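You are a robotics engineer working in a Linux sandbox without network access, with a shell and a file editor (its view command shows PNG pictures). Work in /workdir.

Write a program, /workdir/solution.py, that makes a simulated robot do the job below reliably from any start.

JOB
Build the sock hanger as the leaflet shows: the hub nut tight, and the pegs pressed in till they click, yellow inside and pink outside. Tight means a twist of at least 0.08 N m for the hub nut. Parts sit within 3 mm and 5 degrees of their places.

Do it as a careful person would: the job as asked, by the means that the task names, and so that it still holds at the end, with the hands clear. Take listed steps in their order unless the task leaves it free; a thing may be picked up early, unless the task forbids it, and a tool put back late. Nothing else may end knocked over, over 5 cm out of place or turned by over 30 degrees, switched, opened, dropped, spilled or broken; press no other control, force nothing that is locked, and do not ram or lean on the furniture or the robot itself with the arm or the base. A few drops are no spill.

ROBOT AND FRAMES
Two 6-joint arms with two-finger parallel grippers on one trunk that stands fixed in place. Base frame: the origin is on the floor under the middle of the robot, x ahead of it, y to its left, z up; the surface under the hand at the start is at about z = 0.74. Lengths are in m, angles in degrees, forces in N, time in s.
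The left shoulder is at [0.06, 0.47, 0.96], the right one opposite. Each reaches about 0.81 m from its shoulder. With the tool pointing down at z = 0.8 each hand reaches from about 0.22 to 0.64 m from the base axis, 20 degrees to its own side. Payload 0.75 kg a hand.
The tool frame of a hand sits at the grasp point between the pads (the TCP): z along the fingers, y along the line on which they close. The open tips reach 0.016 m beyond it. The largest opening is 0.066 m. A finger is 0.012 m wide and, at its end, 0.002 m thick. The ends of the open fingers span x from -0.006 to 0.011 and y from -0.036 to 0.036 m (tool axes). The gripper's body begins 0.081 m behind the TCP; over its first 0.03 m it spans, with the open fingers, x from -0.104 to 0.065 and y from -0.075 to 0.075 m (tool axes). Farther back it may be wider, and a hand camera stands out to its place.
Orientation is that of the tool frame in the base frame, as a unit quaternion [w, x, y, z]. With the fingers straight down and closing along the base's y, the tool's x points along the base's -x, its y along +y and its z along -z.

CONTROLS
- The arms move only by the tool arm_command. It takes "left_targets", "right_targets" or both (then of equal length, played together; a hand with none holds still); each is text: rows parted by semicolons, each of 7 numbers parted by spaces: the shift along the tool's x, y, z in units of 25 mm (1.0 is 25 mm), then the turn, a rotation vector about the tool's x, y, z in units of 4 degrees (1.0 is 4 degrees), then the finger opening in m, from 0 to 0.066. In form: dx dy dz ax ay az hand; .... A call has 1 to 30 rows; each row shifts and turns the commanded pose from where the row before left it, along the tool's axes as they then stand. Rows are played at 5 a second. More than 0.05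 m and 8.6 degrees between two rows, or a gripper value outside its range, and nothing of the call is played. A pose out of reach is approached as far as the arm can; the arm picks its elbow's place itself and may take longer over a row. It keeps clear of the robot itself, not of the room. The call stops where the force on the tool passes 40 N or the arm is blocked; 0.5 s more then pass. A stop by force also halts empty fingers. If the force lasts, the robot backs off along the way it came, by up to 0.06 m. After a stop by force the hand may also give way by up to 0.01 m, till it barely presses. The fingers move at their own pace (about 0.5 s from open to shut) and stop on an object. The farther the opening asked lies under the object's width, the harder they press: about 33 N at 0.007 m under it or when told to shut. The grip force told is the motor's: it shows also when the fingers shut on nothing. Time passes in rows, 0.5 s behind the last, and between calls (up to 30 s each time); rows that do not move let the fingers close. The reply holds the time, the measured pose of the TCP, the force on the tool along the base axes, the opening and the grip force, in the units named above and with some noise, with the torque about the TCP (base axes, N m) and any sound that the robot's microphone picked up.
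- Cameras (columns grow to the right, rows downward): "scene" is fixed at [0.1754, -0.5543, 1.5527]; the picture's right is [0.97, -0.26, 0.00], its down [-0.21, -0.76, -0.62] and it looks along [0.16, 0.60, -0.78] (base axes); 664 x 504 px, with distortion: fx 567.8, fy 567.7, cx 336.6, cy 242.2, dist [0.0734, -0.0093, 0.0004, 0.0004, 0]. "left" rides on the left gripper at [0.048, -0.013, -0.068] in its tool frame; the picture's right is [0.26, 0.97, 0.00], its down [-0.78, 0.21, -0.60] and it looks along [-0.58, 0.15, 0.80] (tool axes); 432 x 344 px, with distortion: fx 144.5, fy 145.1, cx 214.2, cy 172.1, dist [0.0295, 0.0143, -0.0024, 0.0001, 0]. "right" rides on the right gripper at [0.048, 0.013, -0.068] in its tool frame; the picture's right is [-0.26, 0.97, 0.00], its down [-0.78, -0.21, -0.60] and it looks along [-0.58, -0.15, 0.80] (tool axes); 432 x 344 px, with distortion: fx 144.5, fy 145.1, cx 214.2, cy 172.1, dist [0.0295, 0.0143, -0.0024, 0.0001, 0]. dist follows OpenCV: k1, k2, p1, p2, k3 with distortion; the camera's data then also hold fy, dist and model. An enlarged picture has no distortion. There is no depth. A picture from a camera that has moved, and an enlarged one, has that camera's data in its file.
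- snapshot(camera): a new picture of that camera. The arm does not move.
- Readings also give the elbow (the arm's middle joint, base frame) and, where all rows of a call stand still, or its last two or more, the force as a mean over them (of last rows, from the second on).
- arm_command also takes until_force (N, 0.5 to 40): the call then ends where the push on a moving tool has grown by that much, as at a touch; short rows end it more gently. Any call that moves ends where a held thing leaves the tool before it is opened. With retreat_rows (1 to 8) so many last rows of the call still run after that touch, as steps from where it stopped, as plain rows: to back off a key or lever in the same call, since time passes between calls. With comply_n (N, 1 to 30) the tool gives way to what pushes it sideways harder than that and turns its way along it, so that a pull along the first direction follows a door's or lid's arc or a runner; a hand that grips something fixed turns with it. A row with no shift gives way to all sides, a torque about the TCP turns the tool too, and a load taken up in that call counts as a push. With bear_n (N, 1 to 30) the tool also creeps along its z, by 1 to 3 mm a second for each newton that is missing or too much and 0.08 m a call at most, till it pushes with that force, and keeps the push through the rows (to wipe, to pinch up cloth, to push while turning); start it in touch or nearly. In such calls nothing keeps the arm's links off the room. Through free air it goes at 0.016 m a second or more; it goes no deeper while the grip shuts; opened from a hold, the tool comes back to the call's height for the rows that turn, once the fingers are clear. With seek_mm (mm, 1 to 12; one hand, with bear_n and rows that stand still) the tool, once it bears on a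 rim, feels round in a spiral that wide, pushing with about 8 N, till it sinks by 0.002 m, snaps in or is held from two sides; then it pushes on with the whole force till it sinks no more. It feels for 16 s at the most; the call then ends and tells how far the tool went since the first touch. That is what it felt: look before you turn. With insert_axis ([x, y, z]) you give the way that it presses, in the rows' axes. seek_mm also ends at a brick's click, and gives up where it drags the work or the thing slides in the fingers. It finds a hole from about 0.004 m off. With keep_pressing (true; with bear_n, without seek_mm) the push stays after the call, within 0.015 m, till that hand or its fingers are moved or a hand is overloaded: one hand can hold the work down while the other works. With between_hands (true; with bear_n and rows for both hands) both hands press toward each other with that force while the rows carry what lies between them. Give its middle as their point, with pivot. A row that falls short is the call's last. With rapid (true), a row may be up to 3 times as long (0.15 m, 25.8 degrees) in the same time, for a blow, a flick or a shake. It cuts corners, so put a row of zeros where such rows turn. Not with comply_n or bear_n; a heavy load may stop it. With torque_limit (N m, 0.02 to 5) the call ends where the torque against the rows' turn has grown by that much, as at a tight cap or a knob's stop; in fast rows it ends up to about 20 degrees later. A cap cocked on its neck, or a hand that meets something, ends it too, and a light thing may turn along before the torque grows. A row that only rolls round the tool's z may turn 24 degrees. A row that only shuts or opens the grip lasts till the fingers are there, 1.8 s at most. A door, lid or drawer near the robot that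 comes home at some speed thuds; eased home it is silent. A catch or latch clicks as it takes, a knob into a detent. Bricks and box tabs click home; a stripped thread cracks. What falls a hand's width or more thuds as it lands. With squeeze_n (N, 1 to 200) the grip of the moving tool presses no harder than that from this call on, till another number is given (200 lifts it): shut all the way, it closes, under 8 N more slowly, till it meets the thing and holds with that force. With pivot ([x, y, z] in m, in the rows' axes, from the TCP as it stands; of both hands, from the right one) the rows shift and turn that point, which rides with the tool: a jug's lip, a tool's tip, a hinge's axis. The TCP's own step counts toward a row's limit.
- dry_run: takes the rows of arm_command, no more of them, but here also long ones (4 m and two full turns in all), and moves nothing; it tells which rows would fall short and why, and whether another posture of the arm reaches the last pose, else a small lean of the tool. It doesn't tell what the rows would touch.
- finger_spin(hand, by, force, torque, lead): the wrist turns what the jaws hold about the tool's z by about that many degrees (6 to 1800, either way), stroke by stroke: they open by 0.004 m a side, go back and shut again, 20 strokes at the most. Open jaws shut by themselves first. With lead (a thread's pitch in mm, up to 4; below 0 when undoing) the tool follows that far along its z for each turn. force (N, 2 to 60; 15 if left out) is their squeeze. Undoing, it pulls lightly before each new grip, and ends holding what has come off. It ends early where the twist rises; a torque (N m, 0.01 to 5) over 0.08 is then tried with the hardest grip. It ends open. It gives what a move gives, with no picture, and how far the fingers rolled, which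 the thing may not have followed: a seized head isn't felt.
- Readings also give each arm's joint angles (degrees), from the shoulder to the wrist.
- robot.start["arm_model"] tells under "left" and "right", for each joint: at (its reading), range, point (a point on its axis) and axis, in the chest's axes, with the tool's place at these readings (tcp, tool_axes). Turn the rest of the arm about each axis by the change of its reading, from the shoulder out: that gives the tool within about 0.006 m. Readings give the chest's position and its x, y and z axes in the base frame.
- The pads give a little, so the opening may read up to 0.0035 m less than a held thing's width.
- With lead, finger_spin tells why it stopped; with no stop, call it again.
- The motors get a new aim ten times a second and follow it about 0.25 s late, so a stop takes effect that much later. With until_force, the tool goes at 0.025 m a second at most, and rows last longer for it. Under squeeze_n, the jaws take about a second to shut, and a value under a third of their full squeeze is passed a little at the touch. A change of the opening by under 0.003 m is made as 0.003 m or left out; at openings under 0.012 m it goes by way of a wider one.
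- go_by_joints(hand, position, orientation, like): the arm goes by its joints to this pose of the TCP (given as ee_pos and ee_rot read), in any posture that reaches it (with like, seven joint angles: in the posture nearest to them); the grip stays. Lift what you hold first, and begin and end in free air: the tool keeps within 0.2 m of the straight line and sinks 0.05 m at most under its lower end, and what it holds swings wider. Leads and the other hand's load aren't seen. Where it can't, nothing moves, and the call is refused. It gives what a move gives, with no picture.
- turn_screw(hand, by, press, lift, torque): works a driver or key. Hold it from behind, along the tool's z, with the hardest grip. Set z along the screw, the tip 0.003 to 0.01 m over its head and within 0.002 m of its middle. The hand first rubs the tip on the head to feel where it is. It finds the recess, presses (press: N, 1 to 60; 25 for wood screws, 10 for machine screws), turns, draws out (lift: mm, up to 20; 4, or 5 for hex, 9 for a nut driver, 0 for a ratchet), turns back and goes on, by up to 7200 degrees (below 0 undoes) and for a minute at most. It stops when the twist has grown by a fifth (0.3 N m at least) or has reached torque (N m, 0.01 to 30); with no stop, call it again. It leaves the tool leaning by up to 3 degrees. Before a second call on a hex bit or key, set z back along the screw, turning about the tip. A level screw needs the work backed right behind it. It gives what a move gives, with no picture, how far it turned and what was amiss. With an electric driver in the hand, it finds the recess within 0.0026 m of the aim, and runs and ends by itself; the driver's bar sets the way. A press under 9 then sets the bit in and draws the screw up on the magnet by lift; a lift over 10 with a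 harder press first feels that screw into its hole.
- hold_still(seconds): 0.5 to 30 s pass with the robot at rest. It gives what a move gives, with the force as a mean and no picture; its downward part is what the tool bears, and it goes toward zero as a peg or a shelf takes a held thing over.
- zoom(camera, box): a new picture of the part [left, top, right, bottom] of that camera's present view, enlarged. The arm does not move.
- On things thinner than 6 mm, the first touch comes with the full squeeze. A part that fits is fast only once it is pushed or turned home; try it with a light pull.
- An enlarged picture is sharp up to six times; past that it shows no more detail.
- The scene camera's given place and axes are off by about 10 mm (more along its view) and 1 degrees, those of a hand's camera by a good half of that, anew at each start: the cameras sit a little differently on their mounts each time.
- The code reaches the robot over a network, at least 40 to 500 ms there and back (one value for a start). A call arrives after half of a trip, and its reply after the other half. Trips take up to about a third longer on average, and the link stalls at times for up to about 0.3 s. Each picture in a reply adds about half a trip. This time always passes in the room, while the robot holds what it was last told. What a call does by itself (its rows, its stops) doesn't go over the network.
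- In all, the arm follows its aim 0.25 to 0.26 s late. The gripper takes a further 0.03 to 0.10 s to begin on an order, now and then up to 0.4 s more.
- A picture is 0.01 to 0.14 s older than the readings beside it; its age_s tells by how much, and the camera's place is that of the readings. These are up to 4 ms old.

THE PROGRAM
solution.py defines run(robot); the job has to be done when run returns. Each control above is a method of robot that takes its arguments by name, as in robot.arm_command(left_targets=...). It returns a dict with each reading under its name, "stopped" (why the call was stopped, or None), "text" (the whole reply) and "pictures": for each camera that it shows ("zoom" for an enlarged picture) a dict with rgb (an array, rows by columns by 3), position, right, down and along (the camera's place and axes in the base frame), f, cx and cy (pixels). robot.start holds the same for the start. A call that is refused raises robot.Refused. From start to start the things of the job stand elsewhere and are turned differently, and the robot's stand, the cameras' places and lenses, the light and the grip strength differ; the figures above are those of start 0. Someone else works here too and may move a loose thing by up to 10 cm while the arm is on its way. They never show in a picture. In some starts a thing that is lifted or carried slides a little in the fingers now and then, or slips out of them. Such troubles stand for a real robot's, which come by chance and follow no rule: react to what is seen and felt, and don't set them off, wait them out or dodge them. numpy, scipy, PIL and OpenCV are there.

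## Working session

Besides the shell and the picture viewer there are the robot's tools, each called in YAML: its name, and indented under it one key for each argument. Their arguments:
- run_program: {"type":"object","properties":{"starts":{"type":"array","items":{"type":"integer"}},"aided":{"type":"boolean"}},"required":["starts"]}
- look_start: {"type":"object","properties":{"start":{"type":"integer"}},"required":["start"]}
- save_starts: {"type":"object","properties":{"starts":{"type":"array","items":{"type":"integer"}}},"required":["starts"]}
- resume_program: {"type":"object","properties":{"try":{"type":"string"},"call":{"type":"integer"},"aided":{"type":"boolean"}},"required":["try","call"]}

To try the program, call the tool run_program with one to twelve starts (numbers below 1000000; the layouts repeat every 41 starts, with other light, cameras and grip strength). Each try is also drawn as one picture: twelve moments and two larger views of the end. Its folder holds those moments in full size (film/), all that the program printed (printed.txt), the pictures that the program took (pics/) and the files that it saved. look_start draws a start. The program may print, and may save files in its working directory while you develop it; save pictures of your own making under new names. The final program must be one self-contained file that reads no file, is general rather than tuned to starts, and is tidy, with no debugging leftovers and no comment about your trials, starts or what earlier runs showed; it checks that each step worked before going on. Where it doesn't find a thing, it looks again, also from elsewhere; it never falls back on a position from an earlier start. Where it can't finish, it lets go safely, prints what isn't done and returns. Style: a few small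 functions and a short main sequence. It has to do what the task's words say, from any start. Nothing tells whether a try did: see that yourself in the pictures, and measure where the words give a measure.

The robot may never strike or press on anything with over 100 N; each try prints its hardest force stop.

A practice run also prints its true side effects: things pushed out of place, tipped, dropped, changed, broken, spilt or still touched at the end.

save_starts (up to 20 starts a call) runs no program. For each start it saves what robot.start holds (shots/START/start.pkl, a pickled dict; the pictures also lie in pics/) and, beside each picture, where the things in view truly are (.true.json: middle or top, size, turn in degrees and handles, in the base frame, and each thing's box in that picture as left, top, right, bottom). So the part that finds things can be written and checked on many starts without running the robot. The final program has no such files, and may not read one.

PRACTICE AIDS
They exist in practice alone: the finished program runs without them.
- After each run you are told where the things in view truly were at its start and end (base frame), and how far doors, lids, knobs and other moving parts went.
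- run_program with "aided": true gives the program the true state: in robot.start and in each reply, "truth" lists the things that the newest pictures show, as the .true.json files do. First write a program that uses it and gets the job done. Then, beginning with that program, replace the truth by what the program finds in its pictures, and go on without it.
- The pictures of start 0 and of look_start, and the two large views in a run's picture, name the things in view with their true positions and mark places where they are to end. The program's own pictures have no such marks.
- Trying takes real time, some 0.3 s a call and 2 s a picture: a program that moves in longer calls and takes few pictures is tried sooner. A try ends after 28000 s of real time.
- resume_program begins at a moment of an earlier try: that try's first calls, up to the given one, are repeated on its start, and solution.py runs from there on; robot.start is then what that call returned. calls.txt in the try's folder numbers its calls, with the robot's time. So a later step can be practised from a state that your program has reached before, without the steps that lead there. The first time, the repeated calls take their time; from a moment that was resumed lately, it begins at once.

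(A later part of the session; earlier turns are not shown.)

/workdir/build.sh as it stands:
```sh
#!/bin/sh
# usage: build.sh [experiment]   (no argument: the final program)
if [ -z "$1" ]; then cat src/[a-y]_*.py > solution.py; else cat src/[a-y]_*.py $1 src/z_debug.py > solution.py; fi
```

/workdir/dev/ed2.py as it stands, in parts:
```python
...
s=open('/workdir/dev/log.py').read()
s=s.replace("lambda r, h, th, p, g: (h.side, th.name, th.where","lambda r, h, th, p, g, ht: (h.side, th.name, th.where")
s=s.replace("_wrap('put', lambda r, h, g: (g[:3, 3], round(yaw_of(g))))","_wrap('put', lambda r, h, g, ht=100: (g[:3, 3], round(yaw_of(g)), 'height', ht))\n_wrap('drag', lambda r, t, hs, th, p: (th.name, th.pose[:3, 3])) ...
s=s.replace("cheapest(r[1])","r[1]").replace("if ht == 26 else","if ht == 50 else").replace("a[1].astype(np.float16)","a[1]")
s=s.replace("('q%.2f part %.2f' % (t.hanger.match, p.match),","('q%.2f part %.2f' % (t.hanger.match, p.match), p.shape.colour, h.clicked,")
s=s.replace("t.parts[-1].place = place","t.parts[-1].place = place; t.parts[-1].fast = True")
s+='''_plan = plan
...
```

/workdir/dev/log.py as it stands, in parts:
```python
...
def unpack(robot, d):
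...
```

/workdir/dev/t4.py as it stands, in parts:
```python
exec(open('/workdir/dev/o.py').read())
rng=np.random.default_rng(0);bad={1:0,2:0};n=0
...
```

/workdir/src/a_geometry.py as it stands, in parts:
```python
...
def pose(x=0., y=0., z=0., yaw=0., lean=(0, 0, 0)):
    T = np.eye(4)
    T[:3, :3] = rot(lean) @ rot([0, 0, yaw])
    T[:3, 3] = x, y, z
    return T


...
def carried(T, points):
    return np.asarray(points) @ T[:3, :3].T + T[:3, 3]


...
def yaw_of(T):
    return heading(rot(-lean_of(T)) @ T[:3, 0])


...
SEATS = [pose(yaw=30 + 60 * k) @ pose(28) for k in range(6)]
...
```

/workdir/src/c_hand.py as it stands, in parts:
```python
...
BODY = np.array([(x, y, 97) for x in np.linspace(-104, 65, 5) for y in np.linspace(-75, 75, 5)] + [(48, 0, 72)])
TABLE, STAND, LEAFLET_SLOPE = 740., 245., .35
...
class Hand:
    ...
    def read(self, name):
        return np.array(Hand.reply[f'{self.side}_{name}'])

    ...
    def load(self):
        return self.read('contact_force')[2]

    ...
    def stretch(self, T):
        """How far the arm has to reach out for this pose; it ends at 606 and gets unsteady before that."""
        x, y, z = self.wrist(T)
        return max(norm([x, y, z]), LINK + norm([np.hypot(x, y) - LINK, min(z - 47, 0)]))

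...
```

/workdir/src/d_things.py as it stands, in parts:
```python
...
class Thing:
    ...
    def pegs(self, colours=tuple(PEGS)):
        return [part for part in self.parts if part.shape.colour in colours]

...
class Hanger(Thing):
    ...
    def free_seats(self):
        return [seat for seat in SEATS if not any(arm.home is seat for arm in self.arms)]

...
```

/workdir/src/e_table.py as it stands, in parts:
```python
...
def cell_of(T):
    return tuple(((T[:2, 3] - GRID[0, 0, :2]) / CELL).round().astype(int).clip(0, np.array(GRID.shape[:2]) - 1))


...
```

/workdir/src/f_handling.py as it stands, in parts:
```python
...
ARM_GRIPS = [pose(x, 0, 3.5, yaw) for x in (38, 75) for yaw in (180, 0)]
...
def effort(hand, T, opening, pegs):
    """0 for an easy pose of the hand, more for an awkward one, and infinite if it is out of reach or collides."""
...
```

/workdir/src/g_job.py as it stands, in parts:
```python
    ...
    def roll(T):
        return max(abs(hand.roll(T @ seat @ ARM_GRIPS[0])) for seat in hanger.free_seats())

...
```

View /workdir/dev/a.png

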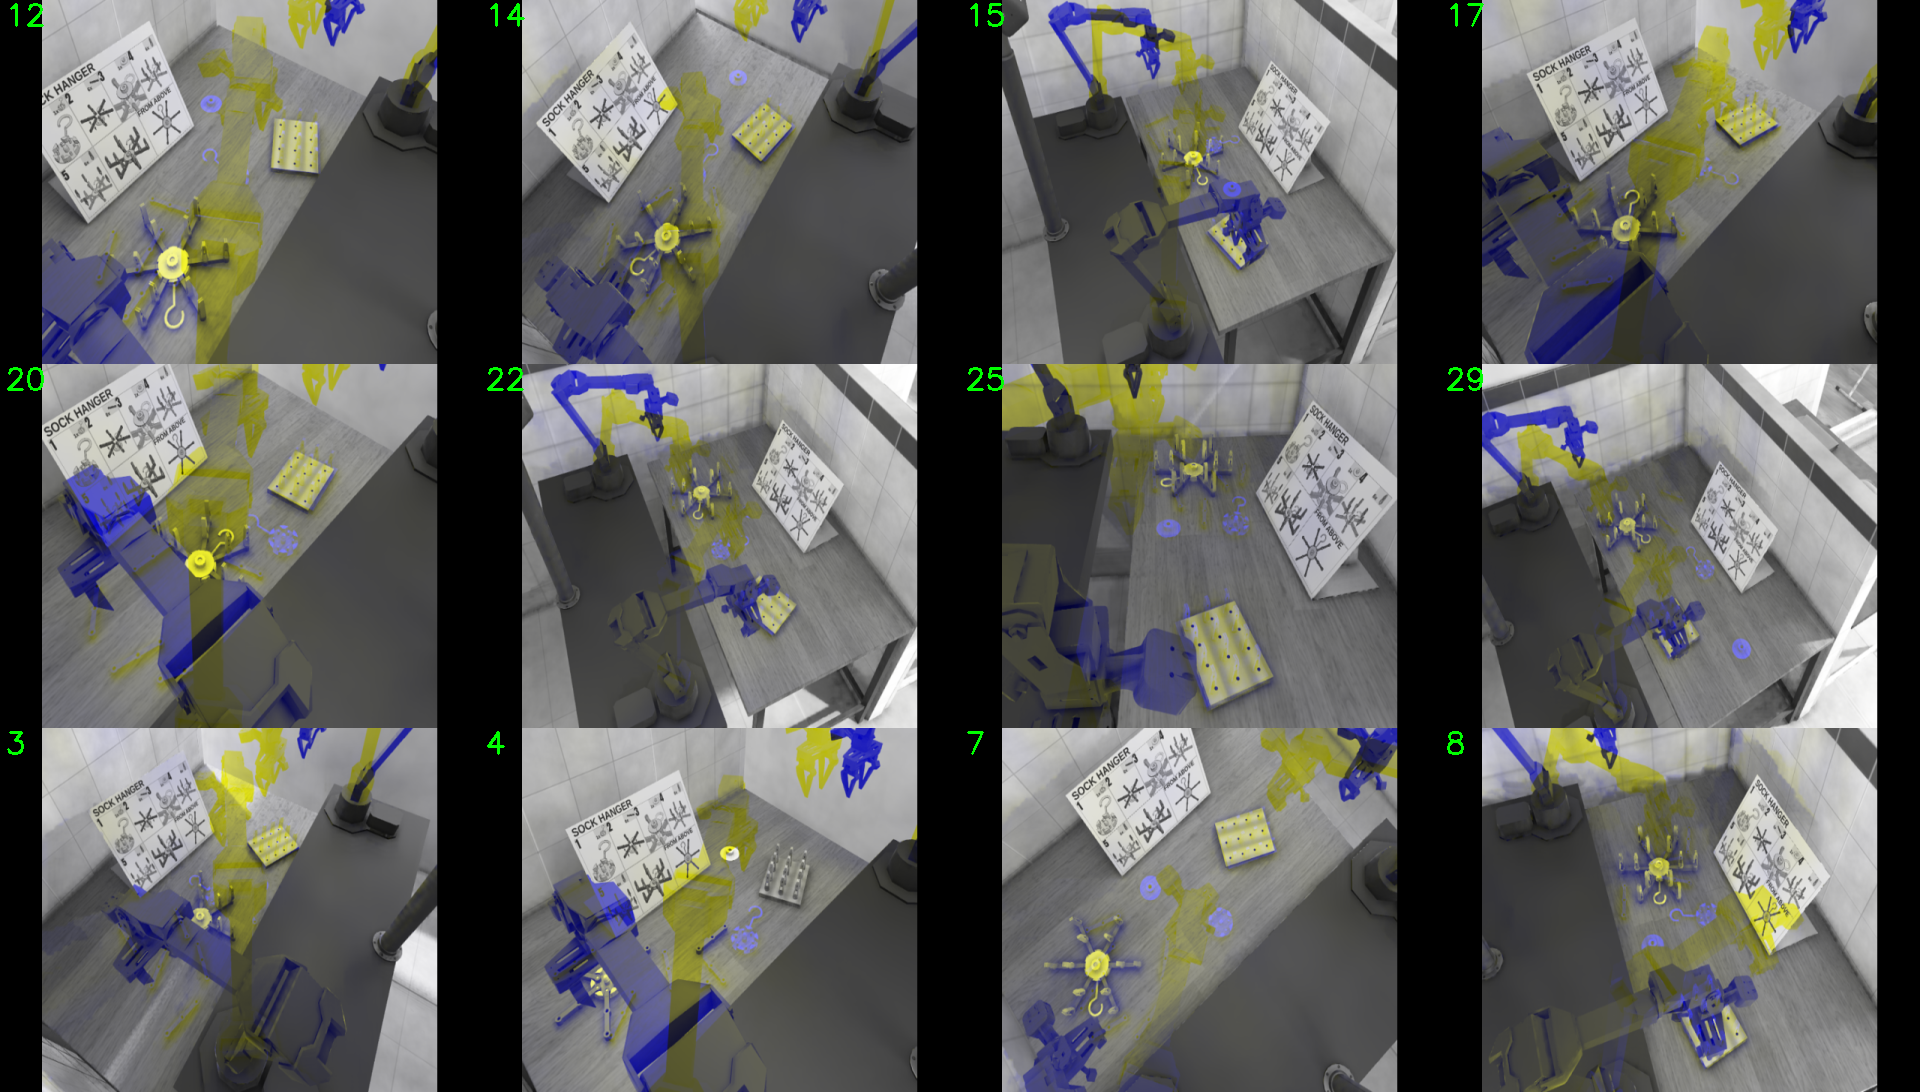

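```bash
cd /workdir; cat dev/log.py; grep -n "" runs/046_start4/log.txt | grep -v "^[0-9]*:   *>>" | tail -150 | cut -c1-220
```

```text
def _wrap(name, after=None):
    f = globals()[name]
    def g(*a, **k):
        r = f(*a, **k)
        if after: print(' ', name, 'f%d t%.0f' % (len(FILM), Hand.reply['clock']), *after(r, *a))
        return r
    globals()[name] = g
_wrap('compare', lambda r, h, H, *a: (r, 'q%.2f %.2f' % (h.held.match, H.match), 'F%.0f' % h.load(), six(inv(h.held.home) @ h.held.place)[[0, 2, 4]]))
_wrap('take', lambda r, h, th, p, g, ht: (h.side, th.name, th.where(p)[:3, 3], 'q%.2f gap %.1f' % (th.match, h.width()), 'lean %.0f' % norm(lean_of(g)), six(inv(h.held.home) @ h.held.place)[:3]))
_wrap('put', lambda r, h, g, ht=100: (g[:3, 3], round(yaw_of(g)), 'height', ht))
_wrap('drag', lambda r, t, hs, th, p: (th.name, th.pose[:3, 3]))
_wrap('nudge', lambda r, t, arm, a: (t.hanger.arms.index(arm), '%.1f' % a, t.hanger.swings()))
_wrap('leave', lambda r, t, h, p: ('q%.2f part %.2f' % (t.hanger.match, p.match), p.shape.colour, h.clicked, six(inv(p.home) @ p.place)))
_wrap('screw', lambda r, h, a, f: (r, a, 'roll %.0f' % h.roll(h.at()), 'z %.1f' % h.at()[2, 3], h.read('ft_torque')[2] * 100))
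_wrap('swivel_peg', lambda r, t, h, p: (yaw_of(p.home),))
_wrap('roll_over', lambda r, t, a: (truth('arm'),))
_wrap('set_down', lambda r, h, g, ht: (six(inv(g) @ h.at() @ h.held.home), 'F%.0f' % h.load()))
_wrap('choose_site', lambda r, t: (r[0].side, r[1]))
_wrap('hover', lambda r, h, th, p, g, ht: (h.side, th.name, 'q%.2f' % th.match, 'lean %.0f' % norm(lean_of(g)), 'stretch %.0f' % h.stretch(h.at()), 'off', six(inv(level(th.where(p)) @ g) @ h.at())[:3], *([g[:3, 3], th.swings()] if ht == 50 else [])))
_st = Hand.straighten
def _s(self, T):
    if norm(lean_of(T)) > 2.5: print('   tilt', self.side, 'f%d' % len(FILM), lean_of(T)[:2], six(frame(self.tilt, [0, 0, 0]))[3:5])
    return _st(self, T)
Hand.straighten = _s
def _save(name):
    f = globals()[name]
    def g(table, *a):
        hs = [dict((k, v) for k, v in h.__dict__.items() if k != 'robot') for h in table.hands]
        STATES.append((name, NCALL[0], pack(table), a and (a[0].side, a[1], a[2]))); print('==', name, 'call', NCALL[0], 't%.0f' % Hand.reply['clock'])
        return f(table, *a)
    globals()[name] = g
STATES, NCALL = [], [0]
def _shapes(): return dict(hub=HUB, arm=ARM, nut=NUT, plate=PLATE, **PEGS)
def pack(table):
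    name = {id(v): k for k, v in _shapes().items()}
    def parts(t): return [(name[id(p.shape)], p.home.copy(), p.give, t.parts.index(p.parent) if p.parent else None, p.place.copy()) for p in t.parts]
    return dict(hands=[dict(camera=h.camera, tilt=h.tilt, wood=h.wood, gap=h.gap, leaflet=h.leaflet) for h in table.hands], room=table.room, patches=list(table.patches),
                things=[(t.pose, parts(t)) for t in (table.hanger, table.board, table.nut)])
def unpack(robot, d):
    table = Table(robot); table.room, table.patches = d['room'], d['patches']
    for h, v in zip(table.hands, d['hands']): h.__dict__.update(v)
    for t, (T, parts) in zip((table.hanger, table.board, table.nut), d['things']):
        t.pose, t.parts = T, []
        for n, home, give, parent, place in parts:
            if n in HOLES and parent is not None: home, give, place = HOLES[n], SNAPPED, place if norm((place - HOLES[n])[:3, 3]) < 3 else HOLES[n]
            if n == 'arm': home = min(SEATS, key=lambda s: norm(s - home))
            t.parts.append(Part(_shapes()[n], home, give, None if parent is None else t.parts[parent])); t.parts[-1].place = place; t.parts[-1].fast = True
    return table
for _n in ('seat_arm', 'start_nut', 'tighten_nut', 'set_peg', 'align_arms'): _save(_n)
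_ins = Table.inspect
def _i(self, thing, place, hand=None):
    r = _ins(self, thing, place, hand)
    print(' inspect', thing.name, 'f%d t%.0f' % (len(FILM), Hand.reply['clock']), place[:2, 3], r, 'q%.2f' % thing.match, *((thing.seen_by.side, thing.pose[:3, 3], round(yaw_of(thing.pose))) if r else ()), thing.swings() if thing.name == 'hub' and thing.arms else (ROLLS[thing.parts[0].shape], lean_of(thing.pose)[:2], len(thing.neighbours)) if thing.name == 'arm' and r else '')
    return r
Table.inspect = _i
_mr = Table.measure_room
def _m(self):
    _mr(self); im = np.dstack([self.room.clip(0, 200).astype(np.uint8)] * 3)
    for c, v in (('white', (255, 0, 0)), ('teal', (0, 255, 255)), ('peg', (255, 255, 0))):
        for cells in self.cells(c): i = ((cells[:, :2] - GRID[0, 0, :2]) / CELL).astype(int); im[i[:, 0], i[:, 1]] = v
    FILM.append(cv2.imencode('.jpg', cv2.resize(im[::-1, ::-1], (432, 344), interpolation=0))[1]); print('tilts', [np.degrees(Rotation.from_matrix(h.tilt).as_rotvec()) for h in self.hands])
Table.measure_room = _m
_plan = plan
def plan(table, hands, hold, starts, goals, *a, **k):
    n, t0 = NCALL[0], time.process_time(); r = _plan(table, hands, hold, starts, goals, *a, **k)
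    if not r or NCALL[0] - n > 4: print('   plan', r and r.hand.side, 'calls', NCALL[0] - n, 'cpu %.1f' % (time.process_time() - t0), starts[0][:2, 3], *a[:1])
    return r
_sk = Hand.skirt
def _k(self, a, b, r):
    w = _sk(self, a, b, r)
    if len(w) > 2: print('   skirt', self.side, round(r), *[T[:2, 3] for T in w])
    return w
Hand.skirt = _k
_ff = Hand.find_fingers
def _f(self):
    c = self.camera; _ff(self); print('fingers', self.side, six(self.camera @ inv(c)), 'f%d' % len(FILM))
Hand.find_fingers = _f
186:   plan None calls 0 cpu 0.0 [418.6  45. ] (25, 999)
187:  hover f415 t1458 left arm q0.98 lean 0 stretch 544 off [-1.  -1.5  0.8]
188:  take f415 t1464 left arm [417.9  44.4 739.4] q0.98 gap 10.7 lean 0 [0.9 1.3 0.2]
189:  set_down f415 t1468 [-2.3 -0.3  4.5 -0.5  0.7 -0.3] F2
190:  put f415 t1474 [415.   50.  739.4] 90 height 48
191: inspect arm f425 t1480 [415. 105.] True q0.91 left [412.7 104.7 739.4] 87 (0, array([0., 0.]), 0)
192:   plan None calls 0 cpu 0.0 [409.4  49.8] (25, 999)
193:  hover f427 t1496 left arm q0.97 lean 0 stretch 534 off [-0.1  0.5 -1.3]
194:  take f427 t1505 left arm [408.6  49.7 739.2] q0.97 gap 10.7 lean 0 [ 0.2 -0.7  1.4]
195:  set_down f427 t1511 [-2.5 -2.2 -1.  -0.2  0.4  0.3] F10
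196:  put f427 t1518 [415.   50.  739.4] 90 height 48
197: inspect arm f437 t1524 [415. 105.] True q0.92 left [420.3 102.  739.5] 90 (0, array([0., 0.]), 0)
198:the arm does not get within reach; trying again
199:== seat_arm call 1058 t1524
200: inspect hub f440 t1534 [501.6 391.1] True q0.89 left [501.5 391.3 739.5] -60 [0.9 2.3 1.1 0.1 0.3]
201: inspect arm f450 t1551 [424.3 124.9] True q0.92 left [420.2 101.6 740. ] 89 (0, array([0., 0.]), 0)
202:   plan None calls 0 cpu 0.0 [419.7  46.6] (25, 999)
203:  hover f452 t1566 left arm q0.97 lean 0 stretch 543 off [-0.4  0.2 -0.3]
204:  take f452 t1575 left arm [419.1  46.  739.3] q0.97 gap 10.7 lean 0 [ 0.4 -0.1  0.4]
205:  set_down f452 t1578 [-5.2 -3.7 14.6 -1.   1.3 -0.1] F2
206:  put f452 t1587 [415.  50. 740.] 90 height 48
207: inspect arm f462 t1593 [415. 105.] True q0.92 left [420.4 103.4 739.8] 90 (0, array([0., 0.]), 0)
208:   plan None calls 0 cpu 0.0 [420.1  48.4] (25, 999)
209:  hover f464 t1608 left arm q0.98 lean 0 stretch 542 off [ 2.3  1.8 -3. ]
210:  take f464 t1616 left arm [419.2  47.9 739.3] q0.98 gap 10.7 lean 0 [-1.4 -1.6  3.2]
211:  set_down f464 t1620 [-1.9 -3.6  8.3 -0.8  0.9  0. ] F2
212:  put f464 t1626 [415.   50.  739.8] 90 height 48
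213: inspect arm f474 t1632 [415. 105.] True q0.90 left [422.3 103.5 739.8] 93 (0, array([0., 0.]), 0)
214:   plan None calls 0 cpu 0.0 [424.9  48.6] (25, 999)
215:  hover f476 t1648 left arm q0.98 lean 0 stretch 542 off [ 0.2 -0.9  2.5]
216:  take f476 t1656 left arm [423.7  48.1 739.1] q0.98 gap 10.7 lean 0 [-0.4  1.  -1.5]
217:  set_down f476 t1660 [-0.6  0.6  6.6 -0.2  0.3 -0.1] F2
218:  put f476 t1670 [420.   55.  739.8] 90 height 48
219: inspect arm f486 t1676 [420. 110.] True q0.90 left [419.1 110.1 739.9] 90 (0, array([0., 0.]), 0)
220:   plan None calls 0 cpu 0.0 [418.9  55.1] (25, 999)
221:  hover f488 t1691 left arm q0.97 lean 0 stretch 536 off [-1.2 -0.3  0.4]
222:  take f488 t1700 left arm [418.2  54.6 739.6] q0.97 gap 10.7 lean 0 [ 1.1  0.3 -0.3]
223:  set_down f488 t1705 [-2.8 -0.4  0.5 -0.3  0.3 -0.3] F3
224:  put f488 t1714 [420.   55.  739.9] 90 height 48
225: inspect arm f498 t1720 [420. 110.] True q0.92 left [421.1 109.1 739.9] 90 (0, array([0., 0.]), 0)
226:   plan None calls 0 cpu 0.0 [421.5  54.1] (25, 999)
227:  hover f500 t1735 left arm q0.98 lean 0 stretch 538 off [ 1.   0.5 -2.2]
228:  take f500 t1744 left arm [420.8  53.8 739.7] q0.98 gap 10.7 lean 0 [-0.9 -0.2  2.9]
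229:  set_down f500 t1748 [-0.3 -3.7  4.9 -0.4  0.5  0.2] F1
230:  put f500 t1755 [420.   55.  739.9] 90 height 48
231: inspect arm f510 t1761 [420. 110.] True q0.91 left [419.7 109.2 739.8] 87 (0, array([0., 0.]), 0)
232:the arm does not get within reach; trying again
233:== seat_arm call 1224 t1761
234: inspect hub f513 t1770 [501.5 391.3] True q0.88 left [501.6 391.2 739.6] -60 [0.9 2.3 1.2 0.1 0.3]
235: inspect arm f523 t1788 [425.5 132.5] True q0.92 left [420.  109.1 740.3] 87 (0, array([0., 0.]), 0)
236:   plan None calls 0 cpu 0.0 [417.   54.1] (25, 999)
237:  hover f525 t1802 left arm q0.98 lean 0 stretch 535 off [-1.8 -2.   1.4]
238:  take f525 t1810 left arm [416.3  53.6 739.3] q0.98 gap 10.7 lean 0 [ 1.4  1.3 -1.1]
239:  set_down f525 t1815 [-1.8 -0.7  0.7 -0.2  0.3  0. ] F11
240:  put f525 t1822 [420.   55.  740.3] 90 height 48
241: inspect arm f535 t1828 [420. 110.] True q0.91 left [424.5 112.1 739.8] 91 (0, array([0., 0.]), 0)
242:   plan None calls 0 cpu 0.0 [426.   57.1] (25, 999)
243:  hover f537 t1844 left arm q0.97 lean 0 stretch 537 off [ 0.9  1.8 -0.2]
244:  take f537 t1850 left arm [424.8  56.7 739.3] q0.97 gap 10.7 lean 0 [-0.7 -2.1  1.2]
245:  set_down f537 t1858 [-2.2 -2.3 -0.6  0.1  0.1  0.5] F6
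246:  put f537 t1866 [480.  115.  739.8] 180 height 48
247: inspect arm f547 t1872 [425. 115.] True q0.94 left [430.5 116.7 740. ] -179 (0, array([0., 0.]), 0)
248:   plan None calls 0 cpu 0.0 [485.5 117.6] (25, 999)
249:  hover f549 t1888 left arm q0.91 lean 0 stretch 537 off [-0.  -0.8  0.6]
250:  take f549 t1895 left arm [484.3 116.6 739.3] q0.91 gap 10.7 lean 0 [-0.5  1.1  0.8]
251:  set_down f549 t1903 [-3.2 -1.2 -0.7 -0.3  0.4 -0.5] F8
252:  put f549 t1912 [370.  60. 740.] 90 height 48
253: inspect arm f559 t1918 [370. 115.] True q0.91 left [372.9 111.  739.6] 90 (0, array([0., 0.]), 0)
254:   plan None calls 0 cpu 0.0 [373.3  56. ] (25, 999)
255:  hover f561 t1933 left arm q0.97 lean 0 stretch 505 off [ 1.5  0.4 -1.4]
256:  take f561 t1941 left arm [372.4  55.7 739.5] q0.97 gap 10.7 lean 0 [-1.1  0.   2.1]
257:  set_down f561 t1947 [-2.9 -1.7 -1.6 -0.5  0.4  0. ] F13
258:  put f561 t1955 [370.   55.  739.6] 90 height 48
259: inspect arm f571 t1961 [370. 110.] True q0.88 left [372.6 106.  739.6] 90 (0, array([0., 0.]), 0)
260:   plan None calls 0 cpu 0.0 [372.9  51. ] (25, 999)
261:  hover f573 t1977 left arm q0.97 lean 0 stretch 508 off [ 0.8  0.1 -1.6]
262:  take f573 t1986 left arm [371.8  50.  739.5] q0.97 gap 10.7 lean 0 [-0.2 -0.1  1.7]
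263:  set_down f573 t1992 [-0.1 -1.1 -1.5 -0.2  0.1  0.1] F15
264:  put f573 t2001 [370.   50.  739.6] 90 height 48
265: inspect arm f583 t2007 [370. 105.] True q0.91 left [374.6 100.4 739.6] 91 (0, array([0., 0.]), 0)
266:the arm does not get within reach; trying again
267:== seat_arm call 1391 t2007
268: inspect hub f586 t2017 [501.6 391.2] True q0.88 left [501.3 391.2 739.4] -59 [1.  2.3 1.2 0.1 0.2]
269: inspect arm f596 t2036 [375.2 121.9] True q0.92 left [374.1 100.5 739.9] 91 (0, array([0., 0.]), 0)
270:   plan None calls 0 cpu 0.0 [375.1  45.5] (25, 999)
271:  hover f598 t2051 left arm q0.99 lean 0 stretch 513 off [ 2.4  2.4 -1.6]
272:  take f598 t2058 left arm [374.1  45.1 739.4] q0.99 gap 10.7 lean 0 [-2.5 -2.6  2.4]
273:  set_down f598 t2064 [-1.7 -1.  -1.6 -0.4  0.2  0. ] F10
274:  put f598 t2072 [375.   45.  739.9] 90 height 48
275: inspect arm f608 t2078 [375. 100.] True q0.92 left [379.6  94.5 739.8] 91 (0, array([0., 0.]), 0)
276:   plan None calls 0 cpu 0.0 [380.9  39.5] (25, 999)
277:  hover f610 t2093 left arm q0.98 lean 0 stretch 522 off [ 0.7  0.7 -0.8]
278:  take f610 t2101 left arm [380.1  39.3 739.3] q0.98 gap 10.7 lean 0 [-0.8 -0.5  1.1]
279:  set_down f610 t2105 [-2.8 -1.5  3.7 -0.2  0.7 -0.1] F2
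280:  put f610 t2111 [380.   40.  739.8] 90 height 48
281: inspect arm f620 t2117 [380.  95.] True q0.90 left [382.   93.1 739.8] 90 (0, array([0., 0.]), 0)
282:   plan None calls 0 cpu 0.0 [382.4  38.1] (25, 999)
283:  hover f622 t2132 left arm q0.97 lean 0 stretch 523 off [ 0.9 -0.1  0.5]
284:  take f622 t2140 left arm [381.4  38.2 739.5] q0.97 gap 10.7 lean 0 [-0.7 -0.   0.3]
285:  set_down f622 t2146 [-3.  -2.4  0.4 -0.4  0.5 -0.2] F5
286:  put f622 t2154 [380.   40.  739.8] 90 height 48
287: inspect arm f632 t2160 [380.  95.] True q0.92 left [383.4  91.3 739.4] 91 (0, array([0., 0.]), 0)
288:   plan None calls 0 cpu 0.0 [384.   36.3] (25, 999)
289:  hover f634 t2175 left arm q0.97 lean 0 stretch 526 off [ 0.1  1.5 -2.3]
290:  take f634 t2184 left arm [383.1  35.9 739.4] q0.97 gap 11.0 lean 0 [-1.  -1.8  2.9]
291:  set_down f634 t2190 [-1.2 -2.  -2.7 -0.2  0.2  0.2] F9
292:  put f634 t2199 [385.   35.  739.4] 90 height 48
293: inspect arm f644 t2205 [385.  90.] True q0.93 left [389.6  88.1 739.9] 91 (0, array([0., 0.]), 0)
294:   plan None calls 0 cpu 0.0 [390.7  33.2] (25, 999)
295:  hover f646 t2220 left arm q0.97 lean 0 stretch 531 off [ 1.3 -0.   1.1]
296:  take f646 t2228 left arm [389.7  32.5 739.1] q0.97 gap 10.7 lean 0 [-1.5 -0.1 -0.9]
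297:  set_down f646 t2234 [-1.3 -0.4  1.3 -0.2  0.3 -0.2] F8
298:  put f646 t2242 [390.   35.  739.9] 90 height 48
299: inspect arm f656 t2248 [390.  90.] True q0.91 left [393.9  88.  739.8] 91 (0, array([0., 0.]), 0)
300:the arm does not get within reach; trying again
301:== seat_arm call 1561 t2248
302: inspect hub f659 t2258 [501.3 391.2] True q0.89 left [501.4 391.2 739.5] -60 [0.9 2.4 1.2 0.1 0.2]
303: inspect arm f669 t2276 [395.9 112.3] True q0.93 left [393.8  88.3 739.9] 91 (0, array([0., 0.]), 0)
304:   plan None calls 0 cpu 0.0 [394.7  33.4] (25, 999)
305:  hover f671 t2292 left arm q0.96 lean 0 stretch 533 off [ 0.7 -0.3  0.9]
306:  take f671 t2301 left arm [393.6  32.6 739.1] q0.96 gap 10.7 lean 0 [-1.8 -0.4  0.5]
307:  set_down f671 t2306 [ 0.4 -1.8 -0.5  0.  -0.1  0. ] F8
308:  put f671 t2316 [395.   35.  739.9] 90 height 48
309: inspect arm f681 t2322 [395.  90.] True q0.92 left [398.8  87.6 739.8] 90 (0, array([0., 0.]), 0)
310:   plan None calls 0 cpu 0.0 [399.2  32.6] (25, 999)
311:  hover f683 t2337 left arm q0.97 lean 0 stretch 540 off [-0.9 -0.8  0.8]
312:  take f683 t2345 left arm [398.6  32.3 739.3] q0.97 gap 10.7 lean 0 [0.5 0.8 0.4]
313:  set_down f683 t2350 [-0.9 -0.1 -0.2 -0.2  0.1 -0.2] F8
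314:  put f683 t2358 [400.   35.  739.8] 90 height 48
315: inspect arm f693 t2364 [400.  90.] True q0.93 left [403.   89.7 739.5] 90 (0, array([0., 0.]), 0)
316:   plan None calls 0 cpu 0.0 [402.6  34.7] (25, 999)
317:  hover f695 t2379 left arm q0.97 lean 0 stretch 541 off [ 0.  -0.3 -1.9]
318:  take f695 t2386 left arm [401.4  33.7 739.3] q0.97 gap 10.7 lean 0 [-1.1 -0.9  3.6]
319:  set_down f695 t2389 [-3.3 -1.2  8.5 -0.6  0.8  0. ] F3
320:  put f695 t2396 [400.   35.  739.5] 90 height 48
321: inspect arm f705 t2402 [400.  90.] True q0.92 left [396.4  86.4 739.4] 87 (0, array([0., 0.]), 0)
322:   plan None calls 0 cpu 0.0 [393.9  31.5] (25, 999)
323:  hover f707 t2419 left arm q0.97 lean 0 stretch 536 off [0.1 0.5 0.6]
324:  take f707 t2426 left arm [393.1  31.3 739.2] q0.97 gap 10.7 lean 0 [-0.2 -0.7 -0.1]
325:  set_down f707 t2432 [-1.3  0.1  0.5 -0.1  0.3  0.2] F6
326:  put f707 t2439 [395.   35.  739.4] 90 height 48
327: inspect arm f717 t2445 [395.  90.] True q0.93 left [396.3  89.7 739.4] 91 (0, array([0., 0.]), 0)
328:   plan None calls 0 cpu 0.0 [397.   34.7] (25, 999)
329:  hover f719 t2461 left arm q0.99 lean 0 stretch 534 off [1.4 0.5 0.4]
330:  take f719 t2468 left arm [395.9  33.9 739.3] q0.99 gap 10.7 lean 0 [-1.9 -0.8  0.1]
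331:  set_down f719 t2473 [-0.3 -0.3 -0.  -0.1  0.  -0.2] F10
332:  put f719 t2482 [395.   35.  739.4] 90 height 48
333: inspect arm f729 t2488 [395.  90.] True q0.91 left [396.9  88.5 739.6] 90 (0, array([0., 0.]), 0)
334:Not finished: the arm does not get within reach.
335:cpu 188 frames 729 pictures 320
```

```bash
cd /workdir; head -186 runs/046_start4/log.txt | cut -c1-200 | grep -v "compare\|set_down" ; cat dev/res.py dev/e20.py dev/o.py
```

```text
fingers left [ 2.9  2.7 -5.3 -0.2 -0.2 -0.3] f2
fingers right [ 0.8  0.3 -0.8  0.1 -0.7 -0.2] f4
 inspect hub f10 t68 [335. -30.] True q0.79 left [326.1  17.  739.4] -66 
 inspect peg board f13 t77 [ 420. -185.] False q0.52 
   tilt right f16 [-3.8 -1.4] [0. 0.]
 inspect peg board f19 t103 [ 365. -165.] True q0.80 right [ 384.1 -261.3  736.4] -150 
 inspect nut f21 t140 [ 605. -205.] True q0.63 right [ 616.9 -209.5  738.8] 0 
tilts [array([-2.4, -2. ,  0. ]), array([ 4.2, -1.7, -0. ])]
== seat_arm call 88 t140
  hover f24 t169 left hub q0.89 lean 0 stretch 538 off [-0.2  0.9 -0.6]
  take f24 t177 left hub [325.7  16.8 739.6] q0.89 gap 10.1 lean 0 [-0.4  1.   2.2]
  put f24 t193 [495.  390.  739.4] -60 height 48
 inspect hub f27 t200 [495. 390.] True q0.84 left [498.7 391.9 740.8] -58 
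 inspect arm f37 t218 [407. 391.] True q0.92 left [397.  406.7 739.8] -61 (0, array([0., 0.]), 0)
  hover f39 t231 left arm q0.86 lean 0 stretch 362 off [ 0.5  1.1 -0.4]
  take f39 t240 left arm [370.5 452.6 741. ] q0.86 gap 10.7 lean 0 [1.2 1.3 0.3]
 inspect hub f51 t274 [500.  391.1] True q0.86 left [499.1 391.9 740.9] -58 [0.4]
  leave f51 t274 q0.86 part 0.94 teal False [ 0.  -0.   0.   0.   0.   0.4]
== seat_arm call 185 t274
 inspect arm f61 t292 [609.2 414.5] True q0.90 left [612.7 428.4 740. ] 87 (0, array([0., 0.]), 0)
  hover f63 t307 left arm q0.89 lean 0 stretch 566 off [ 0.3 -1.1 -1.9]
  take f63 t315 left arm [608.8 372.9 739.3] q0.89 gap 10.7 lean 0 [ 0.2 -0.   2.2]
 inspect hub f75 t348 [499.2 390.9] True q0.88 left [499.9 391.5 740.6] -59 [1.1 0.7]
  leave f75 t348 q0.88 part 0.92 teal False [0.  0.  0.  0.  0.  0.7]
== seat_arm call 238 t348
 inspect arm f85 t366 [410.4 247.9] True q0.83 left [409.9 248.  739.9] -26 (0, array([0., 0.]), 0)
  hover f87 t378 left arm q0.82 lean 0 stretch 417 off [ 1.6 -0.  -0.8]
  take f87 t386 left arm [359.  271.5 740. ] q0.82 gap 10.7 lean 0 [ 1.6 -0.1  1. ]
 inspect hub f99 t424 [498.9 390. ] True q0.90 left [501.7 391.9 739.5] -60 [1.2 2.6 1.5]
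  leave f99 t424 q0.90 part 0.92 teal False [ 0.  -0.   0.   0.   0.   1.5]
== seat_arm call 293 t424
 inspect arm f109 t441 [317.1 272.8] True q0.93 left [313.  246.2 739.3] -99 (0, array([0., 0.]), 0)
  hover f111 t456 left arm q0.87 lean 0 stretch 360 off [ 0.9 -0.4  1.1]
  take f111 t463 left arm [320.8 299.5 740.5] q0.87 gap 10.7 lean 0 [ 0.8 -0.8 -0.8]
 inspect hub f123 t502 [500.6 390.1] True q0.88 left [501.5 391.6 739.5] -60 [1.  2.3 1.2 0.3]
  leave f123 t502 q0.88 part 0.87 teal False [ 0.  -0.   0.   0.   0.   0.3]
== seat_arm call 348 t502
 inspect arm f133 t521 [314.5 151.4] True q0.92 left [331.7 153.  739.5] -3 (0, array([0., 0.]), 0)
  hover f135 t535 left arm q0.87 lean 0 stretch 425 off [-1.5  1.1  1.3]
  take f135 t543 left arm [276.1 156.4 739. ] q0.87 gap 11.0 lean 0 [-1.3  1.1 -0.8]
 inspect hub f148 t584 [499.3 388.2] True q0.89 left [501.7 391.2 739.3] -59 [0.9 2.4 1.2 0.1 0.3]
  leave f148 t584 q0.89 part 0.92 teal False [ 0.  -0.   0.   0.   0.   0.3]
== seat_arm call 405 t584
 inspect arm f158 t604 [483. 102.] True q0.84 left [502.9  83.9 739.4] 141 (0, array([0., 0.]), 0)
   plan None calls 0 cpu 0.0 [545.6  49.3] (25, 999)
  hover f160 t618 left arm q0.88 lean 8 stretch 554 off [-2.   0.2  0.9]
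  take f160 t625 left arm [544.3  47.8 739.5] q0.88 gap 10.7 lean 8 [ 2.4 -0.6 -1.7]
  put f160 t640 [495.  130.  739.4] 180 height 48
 inspect arm f170 t646 [440. 130.] True q0.93 left [441.4 128.7 739.4] -179 (0, array([0., 0.]), 0)
   plan None calls 0 cpu 0.0 [496.4 129.4] (25, 999)
  hover f172 t661 left arm q0.83 lean 0 stretch 541 off [ 0.8 -1.1 -1.4]
  take f172 t670 left arm [496.1 128.1 739.2] q0.83 gap 10.7 lean 0 [0.  0.6 1.8]
  put f172 t686 [435.   70.  739.4] 90 height 48
 inspect arm f182 t693 [435. 125.] True q0.93 left [438.  120.2 739.5] 89 (0, array([0., 0.]), 0)
   plan None calls 0 cpu 0.0 [437.3  65.2] (25, 999)
  hover f184 t708 left arm q0.97 lean 0 stretch 542 off [-0.9 -0.6 -0.8]
  take f184 t716 left arm [436.5  64.7 739.5] q0.97 gap 10.7 lean 0 [ 0.4 -0.1  1.6]
  put f184 t727 [425.   75.  739.5] 90 height 48
 inspect arm f194 t734 [425. 130.] True q0.92 left [429.8 127.4 739.6] 91 (0, array([0., 0.]), 0)
   plan None calls 0 cpu 0.0 [430.3  72.5] (25, 999)
  hover f196 t749 left arm q0.93 lean 0 stretch 529 off [-0.2  0.5  0.6]
  take f196 t757 left arm [429.2  72.1 739.4] q0.93 gap 10.7 lean 0 [-0.2 -1.1  0. ]
  put f196 t768 [415.   70.  739.6] 90 height 48
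 inspect arm f206 t774 [415. 125.] True q0.93 left [414.5 125.5 739.6] 79 (0, array([0., 0.]), 0)
   plan None calls 0 cpu 0.0 [404.2  71.5] (25, 999)
  hover f208 t790 left arm q0.97 lean 0 stretch 519 off [-0.1 -0.3  1.1]
  take f208 t798 left arm [403.6  71.1 739.6] q0.97 gap 10.7 lean 0 [ 0.1  0.2 -0.7]
  put f208 t811 [405.   70.  739.6] 90 height 48
 inspect arm f218 t817 [405. 125.] True q0.90 left [407.1 124.3 739.5] 91 (0, array([0., 0.]), 0)
the arm does not get within reach; trying again
== seat_arm call 566 t817
 inspect hub f221 t827 [501.7 391.2] True q0.88 left [501.4 391.2 739.5] -60 [1.  2.4 1.2 0.2 0.3]
 inspect arm f231 t845 [407.5 154.7] True q0.92 left [406.7 124.2 740.1] 91 (0, array([0., 0.]), 0)
   plan None calls 0 cpu 0.0 [407.4  69.2] (25, 999)
  hover f233 t859 left arm q0.98 lean 0 stretch 517 off [-0.4  0.9  0. ]
  take f233 t867 left arm [406.7  68.4 739.5] q0.98 gap 11.0 lean 0 [ 0.2 -1.1  0.4]
  put f233 t882 [405.   70.  740.1] 90 height 48
 inspect arm f243 t888 [405. 125.] True q0.89 left [407.  123.6 739.8] 90 (0, array([0., 0.]), 0)
   plan None calls 0 cpu 0.0 [407.3  68.6] (25, 999)
  hover f245 t903 left arm q0.97 lean 0 stretch 517 off [ 0.5 -0.4 -0.2]
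  take f245 t912 left arm [406.3  68.3 739.6] q0.97 gap 10.7 lean 0 [-0.4  0.   1. ]
  put f245 t924 [405.   70.  739.8] 90 height 48
 inspect arm f255 t930 [405. 125.] True q0.89 left [406.5 124.  739.9] 90 (0, array([0., 0.]), 0)
   plan None calls 0 cpu 0.0 [407.  69.] (25, 999)
  hover f257 t945 left arm q0.98 lean 0 stretch 517 off [-1.6 -0.7  1.4]
  take f257 t953 left arm [406.1  68.4 739.4] q0.98 gap 10.7 lean 0 [ 0.2 -0.4  0.4]
  put f257 t965 [405.   70.  739.9] 90 height 48
 inspect arm f267 t971 [405. 125.] True q0.90 left [406.  124.1 739.7] 91 (0, array([0., 0.]), 0)
   plan None calls 0 cpu 0.0 [406.8  69.1] (25, 999)
  hover f269 t987 left arm q0.98 lean 0 stretch 517 off [ 0.7  1.1 -2. ]
  take f269 t996 left arm [406.2  68.7 739.7] q0.98 gap 11.0 lean 0 [-1.9 -2.3  4. ]
  put f269 t1009 [405.   70.  739.7] 90 height 48
 inspect arm f279 t1015 [405. 125.] True q0.89 left [408.2 120.3 739.8] 89 (0, array([0., 0.]), 0)
   plan None calls 0 cpu 0.0 [407.2  65.3] (25, 999)
  hover f281 t1030 left arm q0.98 lean 0 stretch 518 off [ 0.4  1.1 -0.2]
  take f281 t1038 left arm [405.8  65.  739.6] q0.98 gap 11.0 lean 0 [-2.  -2.7  2.6]
  put f281 t1050 [410.   65.  739.8] 90 height 48
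 inspect arm f291 t1056 [410. 120.] True q0.91 left [412.7 115.6 739.8] 92 (0, array([0., 0.]), 0)
the arm does not get within reach; trying again
== seat_arm call 733 t1056
 inspect hub f294 t1066 [501.4 391.2] True q0.89 left [501.5 391.4 739.2] -60 [0.9 2.3 1.1 0.1 0.2]
 inspect arm f304 t1084 [415.2 137.7] True q0.94 left [412.7 115.8 739.9] 92 (0, array([0., 0.]), 0)
   plan None calls 0 cpu 0.0 [414.3  60.8] (25, 999)
  hover f306 t1098 left arm q0.99 lean 0 stretch 526 off [ 1.   1.2 -0.4]
  take f306 t1106 left arm [413.8  60.1 739.3] q0.99 gap 10.7 lean 0 [-0.7 -1.1  0.8]
  put f306 t1120 [415.   60.  739.9] 90 height 48
 inspect arm f316 t1126 [415. 115.] True q0.91 left [417.4 113.1 739.4] 90 (0, array([0., 0.]), 0)
   plan None calls 0 cpu 0.0 [417.8  58.1] (25, 999)
  hover f318 t1141 left arm q0.98 lean 0 stretch 533 off [ 1.4  0.7 -0.5]
  take f318 t1147 left arm [416.9  57.6 739.1] q0.98 gap 10.7 lean 0 [-1.  -0.4  0.9]
  put f318 t1160 [415.   60.  739.4] 90 height 48
 inspect arm f328 t1166 [415. 115.] True q0.90 left [416.3 112.1 739.6] 90 (0, array([0., 0.]), 0)
   plan None calls 0 cpu 0.0 [416.3  57.1] (25, 999)
  hover f330 t1181 left arm q0.97 lean 0 stretch 531 off [-0.5  0.  -0.5]
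  take f330 t1188 left arm [415.5  56.8 739.8] q0.97 gap 10.7 lean 0 [ 0.  -0.6  1.3]
  put f330 t1203 [415.   55.  739.6] 90 height 48
 inspect arm f340 t1209 [415. 110.] True q0.92 left [421.6 107.  739.8] 90 (0, array([0., 0.]), 0)
   plan None calls 0 cpu 0.0 [421.2  52. ] (25, 999)
  hover f342 t1224 left arm q0.98 lean 0 stretch 538 off [1.  0.3 2.1]
  take f342 t1231 left arm [419.7  51.2 739.1] q0.98 gap 10.7 lean 0 [-0.7 -0.2 -1.7]
  put f342 t1243 [420.   55.  739.8] 90 height 48
 inspect arm f352 t1249 [420. 110.] True q0.93 left [423.7 109.2 739.5] 91 (0, array([0., 0.]), 0)
   plan None calls 0 cpu 0.0 [424.8  54.2] (25, 999)
  hover f354 t1264 left arm q0.98 lean 0 stretch 540 off [ 1.4  1.2 -1.3]
  take f354 t1273 left arm [424.2  53.2 739.4] q0.98 gap 10.7 lean 0 [-0.7 -0.3  1.7]
  put f354 t1283 [420.   55.  739.5] 90 height 48
 inspect arm f364 t1289 [420. 110.] True q0.93 left [418.9 105.9 739.8] 82 (0, array([0., 0.]), 0)
the arm does not get within reach; trying again
== seat_arm call 895 t1289
 inspect hub f367 t1298 [501.5 391.4] True q0.89 left [501.6 391.1 739.6] -60 [1.  2.3 1.2 0.1 0.3]
 inspect arm f377 t1316 [425.  128.2] True q0.93 left [418.9 105.8 739.8] 82 (0, array([0., 0.]), 0)
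   plan None calls 0 cpu 0.0 [411.6  51.3] (25, 999)
  hover f379 t1331 left arm q0.95 lean 0 stretch 535 off [1.  0.9 0.3]
  take f379 t1339 left arm [410.8  50.7 739.4] q0.95 gap 10.7 lean 0 [-1.4 -1.5  0.8]
  put f379 t1351 [415.   50.  739.8] 90 height 48
 inspect arm f389 t1357 [415. 105.] True q0.91 left [417.4 101.6 739.3] 89 (0, array([0., 0.]), 0)
   plan None calls 0 cpu 0.0 [416.7  46.6] (25, 999)
  hover f391 t1372 left arm q0.96 lean 0 stretch 540 off [-1.4 -1.   2.4]
  take f391 t1380 left arm [415.6  46.2 739.2] q0.96 gap 10.7 lean 0 [ 1.3  1.2 -1. ]
  put f391 t1393 [415.   50.  739.3] 90 height 48
 inspect arm f401 t1399 [415. 105.] True q0.91 left [416.  105.  739.6] 91 (0, array([0., 0.]), 0)
   plan None calls 0 cpu 0.0 [416.8  50. ] (25, 999)
  hover f403 t1414 left arm q0.98 lean 0 stretch 536 off [1.3 0.3 0.1]
  take f403 t1422 left arm [415.6  49.5 739.4] q0.98 gap 10.7 lean 0 [-1.4 -0.4  0.2]
  put f403 t1435 [415.   50.  739.6] 90 height 48
 inspect arm f413 t1441 [415. 105.] True q0.92 left [418.5 100.  739.4] 90 (0, array([0., 0.]), 0)
   plan None calls 0 cpu 0.0 [418.6  45. ] (25, 999)
#!/usr/bin/env python
"""res.py RUN CALL [experiment file]: builds a solution that goes on from the state saved at that call"""
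import sys, glob, pickle, base64, zlib, os
run=f'/workdir/runs/{sys.argv[1]}'
S=pickle.load(open(run+'/states.pkl','rb')); name,call,d,a=[s for s in S if s[1]==int(sys.argv[2])][0]
code=f'''
import pickle, base64, zlib
SAVED = pickle.loads(zlib.decompress(base64.b64decode({base64.b64encode(zlib.compress(pickle.dumps((name,d,a))))!r})))
NCALL[0] = {call}
'''
code+=open(sys.argv[3]).read() if len(sys.argv)>3 else '''
def run(robot):
    name, d, a = SAVED; table = unpack(robot, d); hanger = table.hanger
    try:
        persist(seat_arms, table); persist(start_nut, table)
        if name in ('seat_arm', 'start_nut', 'tighten_nut'): persist(tighten_nut, table)
        hand, site = choose_site(table)
        if a and a[1].ndim == 1: hand, site = getattr(table, a[0]), a[1]
        for colour in HOLES: persist(set_pegs, table, hand, site, colour)
        persist(align_arms, table, tries=2); check_pegs(table)
    except Trouble as trouble: print(f'Not finished: {trouble}.')
    withdraw(table)
'''
open('/workdir/dev/tmp.py','w').write(open('/workdir/dev/log.py').read()+code); os.system('cd /workdir && ./build.sh dev/tmp.py'); print(os.path.basename(run), name, call)
def run(robot):
    name, d, a = SAVED; table = unpack(robot, d)
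    try: persist(seat_arms, table, tries=5)
    except Trouble as trouble: print(f'Not finished: {trouble}.')
    print(truth('arm'))
    withdraw(table)
import glob,json,pickle,time,sys
for f in sorted(glob.glob('/workdir/src/[a-y]_*.py')): exec(open(f).read())
from PIL import Image
np.set_printoptions(precision=1, suppress=True, linewidth=220)
def loadpic(f):
    d=json.load(open(f.replace('.png','.json')));d['rgb']=np.array(Image.open(f).convert('RGB'))
    eye=frame(np.c_[d['right'],d['down'],d['along']],1000*np.array(d['position']));return d,eye
def pics(run):
    P=pickle.load(open(f'/workdir/runs/{run}/pics.pkl','rb'))
    for d in P: d['rgb']=cv2.imdecode(d['rgb'],1)
    return P
class Fake:
    def __init__(s,d): s.d=d;s.held=None;s.wood=d['wood']
    def at(s): return s.d['at']
    def width(s): return s.d['gap']
    def straighten(s,T): print('  lean',lean_of(T));return level(T)
    blockers=Hand.blockers
def picture(d):
    p=Picture(d,d['eye'],d['wood']);p.rgb=d['rgb'];return p
run=None
exec(open('/workdir/src/z_debug.py').read().split('_pinit')[0])
def show(n=4):
    o=[cv2.imdecode(a,1) for a in FILM];n=min(n,len(o));o+=[o[0]*0]*(-len(o)%n);cv2.imwrite('/workdir/dev/a.png',np.vstack([np.hstack(o[i:i+n]) for i in range(0,len(o),n)])[:,:,::-1])
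_fit=fit
def fit(picture, parts, guesses, blockers=(), *a, **kw):
    T, q = _fit(picture, parts, guesses, blockers, *a, **kw)
    draw(picture, [(p.shape, T @ p.in_model(), (255, 0, 0)) for p in parts] + [(m, P, (0, 0, 255)) for m, P in blockers], 'q%.2f' % q)
    return T, q
```

```bash
cd /workdir; cat > dev/t1.py <<'E'
exec(open('/workdir/dev/o.py').read())
S=pickle.load(open('runs/046_start4/states.pkl','rb'))
st=pickle.load(open('shots/4/start.pkl','rb'))
class R: start=st
src=open('dev/log.py').read(); exec(src[src.index('def _shapes'):src.index("for _n in")])
name,call,d,a=[s for s in S if s[1]==405][0]
t=unpack(R,d); h=t.left
print(t.hanger.pose[:3,3], yaw_of(t.hanger.pose))
for seat in SEATS:
    T=t.hanger.pose@seat@ARM_GRIPS[0]
    body=carried(T,BODY)
    print(any(s is seat for s in t.hanger.free_seats()), T[:3,3], yaw_of(T), h.roll(T), h.stretch(T), effort(h,T,30,t.pegs()), h.leaflet.query(body[:, :2] - np.outer(body[:, 2] - TABLE, (LEAFLET_SLOPE, 0)))[0].min())
print(h.leaflet.mins,h.leaflet.maxes, h.leaflet.data[:-1].max(0))
im=np.dstack([t.room.clip(0,200).astype(np.uint8)]*3)
for p in h.leaflet.data[:-1]: im[cell_of(pose(*p))]=(255,0,0)
im[cell_of(t.hanger.pose)]=(0,255,0)
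cv2.imwrite('dev/a.png',cv2.resize(im[::-1,::-1,::-1],None,fx=4,fy=4,interpolation=0))
print([ (x['name'],x['centre'],x.get('size'),x['yaw']) for x in json.load(open('shots/4/pics/000_scene.true.json')) ] if 0 else open(glob.glob('shots/4/pics/*scene*true*')[0]).read()[:1500])
E
python dev/t1.py
```

```text
[501.7 391.2 739.3] -59.49639450574971
True [559.1 358.7 742.8] 150.50360549425028 -16.929202744601326 526.7004809627072 inf 9.206806735597421
False [558.5 424.7 742.8] -149.49639450574972 35.691754732136815 515.6846368267059 0.35691754732136816 81.40166533569158
False [501.1 457.2 742.8] -89.49639450574972 92.16180398410916 455.61363256290923 0.9216180398410916 121.47360014241379
False [444.2 423.7 742.8] -29.496394505749713 157.37056456902758 402.7380983313095 1.5737056456902758 177.75362633625411
False [444.8 357.7 742.8] 30.503605494250277 -133.2311812679103 415.848906388308 1.332311812679103 113.74169666668102
False [502.2 325.2 742.8] 90.50360549425025 -71.37083879705241 479.8431867287137 0.7137083879705242 66.84242179718646
[ 610. -105.] [9000.  325.] [845. 325.]
{"time_s": 0.0, "things": [{"name": "hanger hub", "centre": [0.341, -0.03, 0.755], "size": [0.086, 0.181, 0.032], "yaw": -156.0, "tilt": 0, "foot_top_z": [0.739, 0.771], "box": [351, 246, 404, 313]}, {"name": "hanger arm", "centre": [0.407, 0.246, 0.748], "size": [0.127, 0.018, 0.016], "yaw": -26.0, "tilt": 0, "foot_top_z": [0.74, 0.756], "box": [235, 306, 252, 366]}, {"name": "hanger arm", "centre": [0.31, 0.243, 0.748], "size": [0.127, 0.018, 0.016], "yaw": -99.0, "tilt": 0, "foot_top_z": [0.74, 0.756], "box": [249, 346, 317, 382]}, {"name": "hanger arm", "centre": [0.328, 0.15, 0.748], "size": [0.127, 0.018, 0.016], "yaw": -3.0, "tilt": 0, "foot_top_z": [0.74, 0.756], "box": [303, 311, 343, 357]},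 {"name": "hanger arm", "centre": [0.5, 0.081, 0.748], "size": [0.127, 0.018, 0.016], "yaw": 140.0, "tilt": 0, "foot_top_z": [0.74, 0.756]}, {"name": "hanger arm", "centre": [0.397, 0.405, 0.748], "size": [0.127, 0.018, 0.016], "yaw": -61.0, "tilt": 0, "foot_top_z": [0.74, 0.756], "box": [143, 361, 192, 435]}, {"name": "hanger arm", "centre": [0.612, 0.429, 0.748], "size": [0.127, 0.018, 0.016], "yaw": 86.0, "tilt": 0, "foot_top_z": [0.74, 0.756], "box": [50, 304, 125, 350]}, {"name": "yellow hanger peg", "centre": [0.415, -0.219, 0.783], "size": [0.018, 0.018, 0.074], "yaw": 26.0, "tilt": 0, "foot_top_z": [0.746, 0.82], "box": [415, 184, 423, 213]}, {"name": "pink hanger peg", "centre": [0.456, -0.301, 0.783], "size": [0.018, 0.018, 0.074], "yaw": 26.0, "tilt": 0, "foot_top_z": [
```

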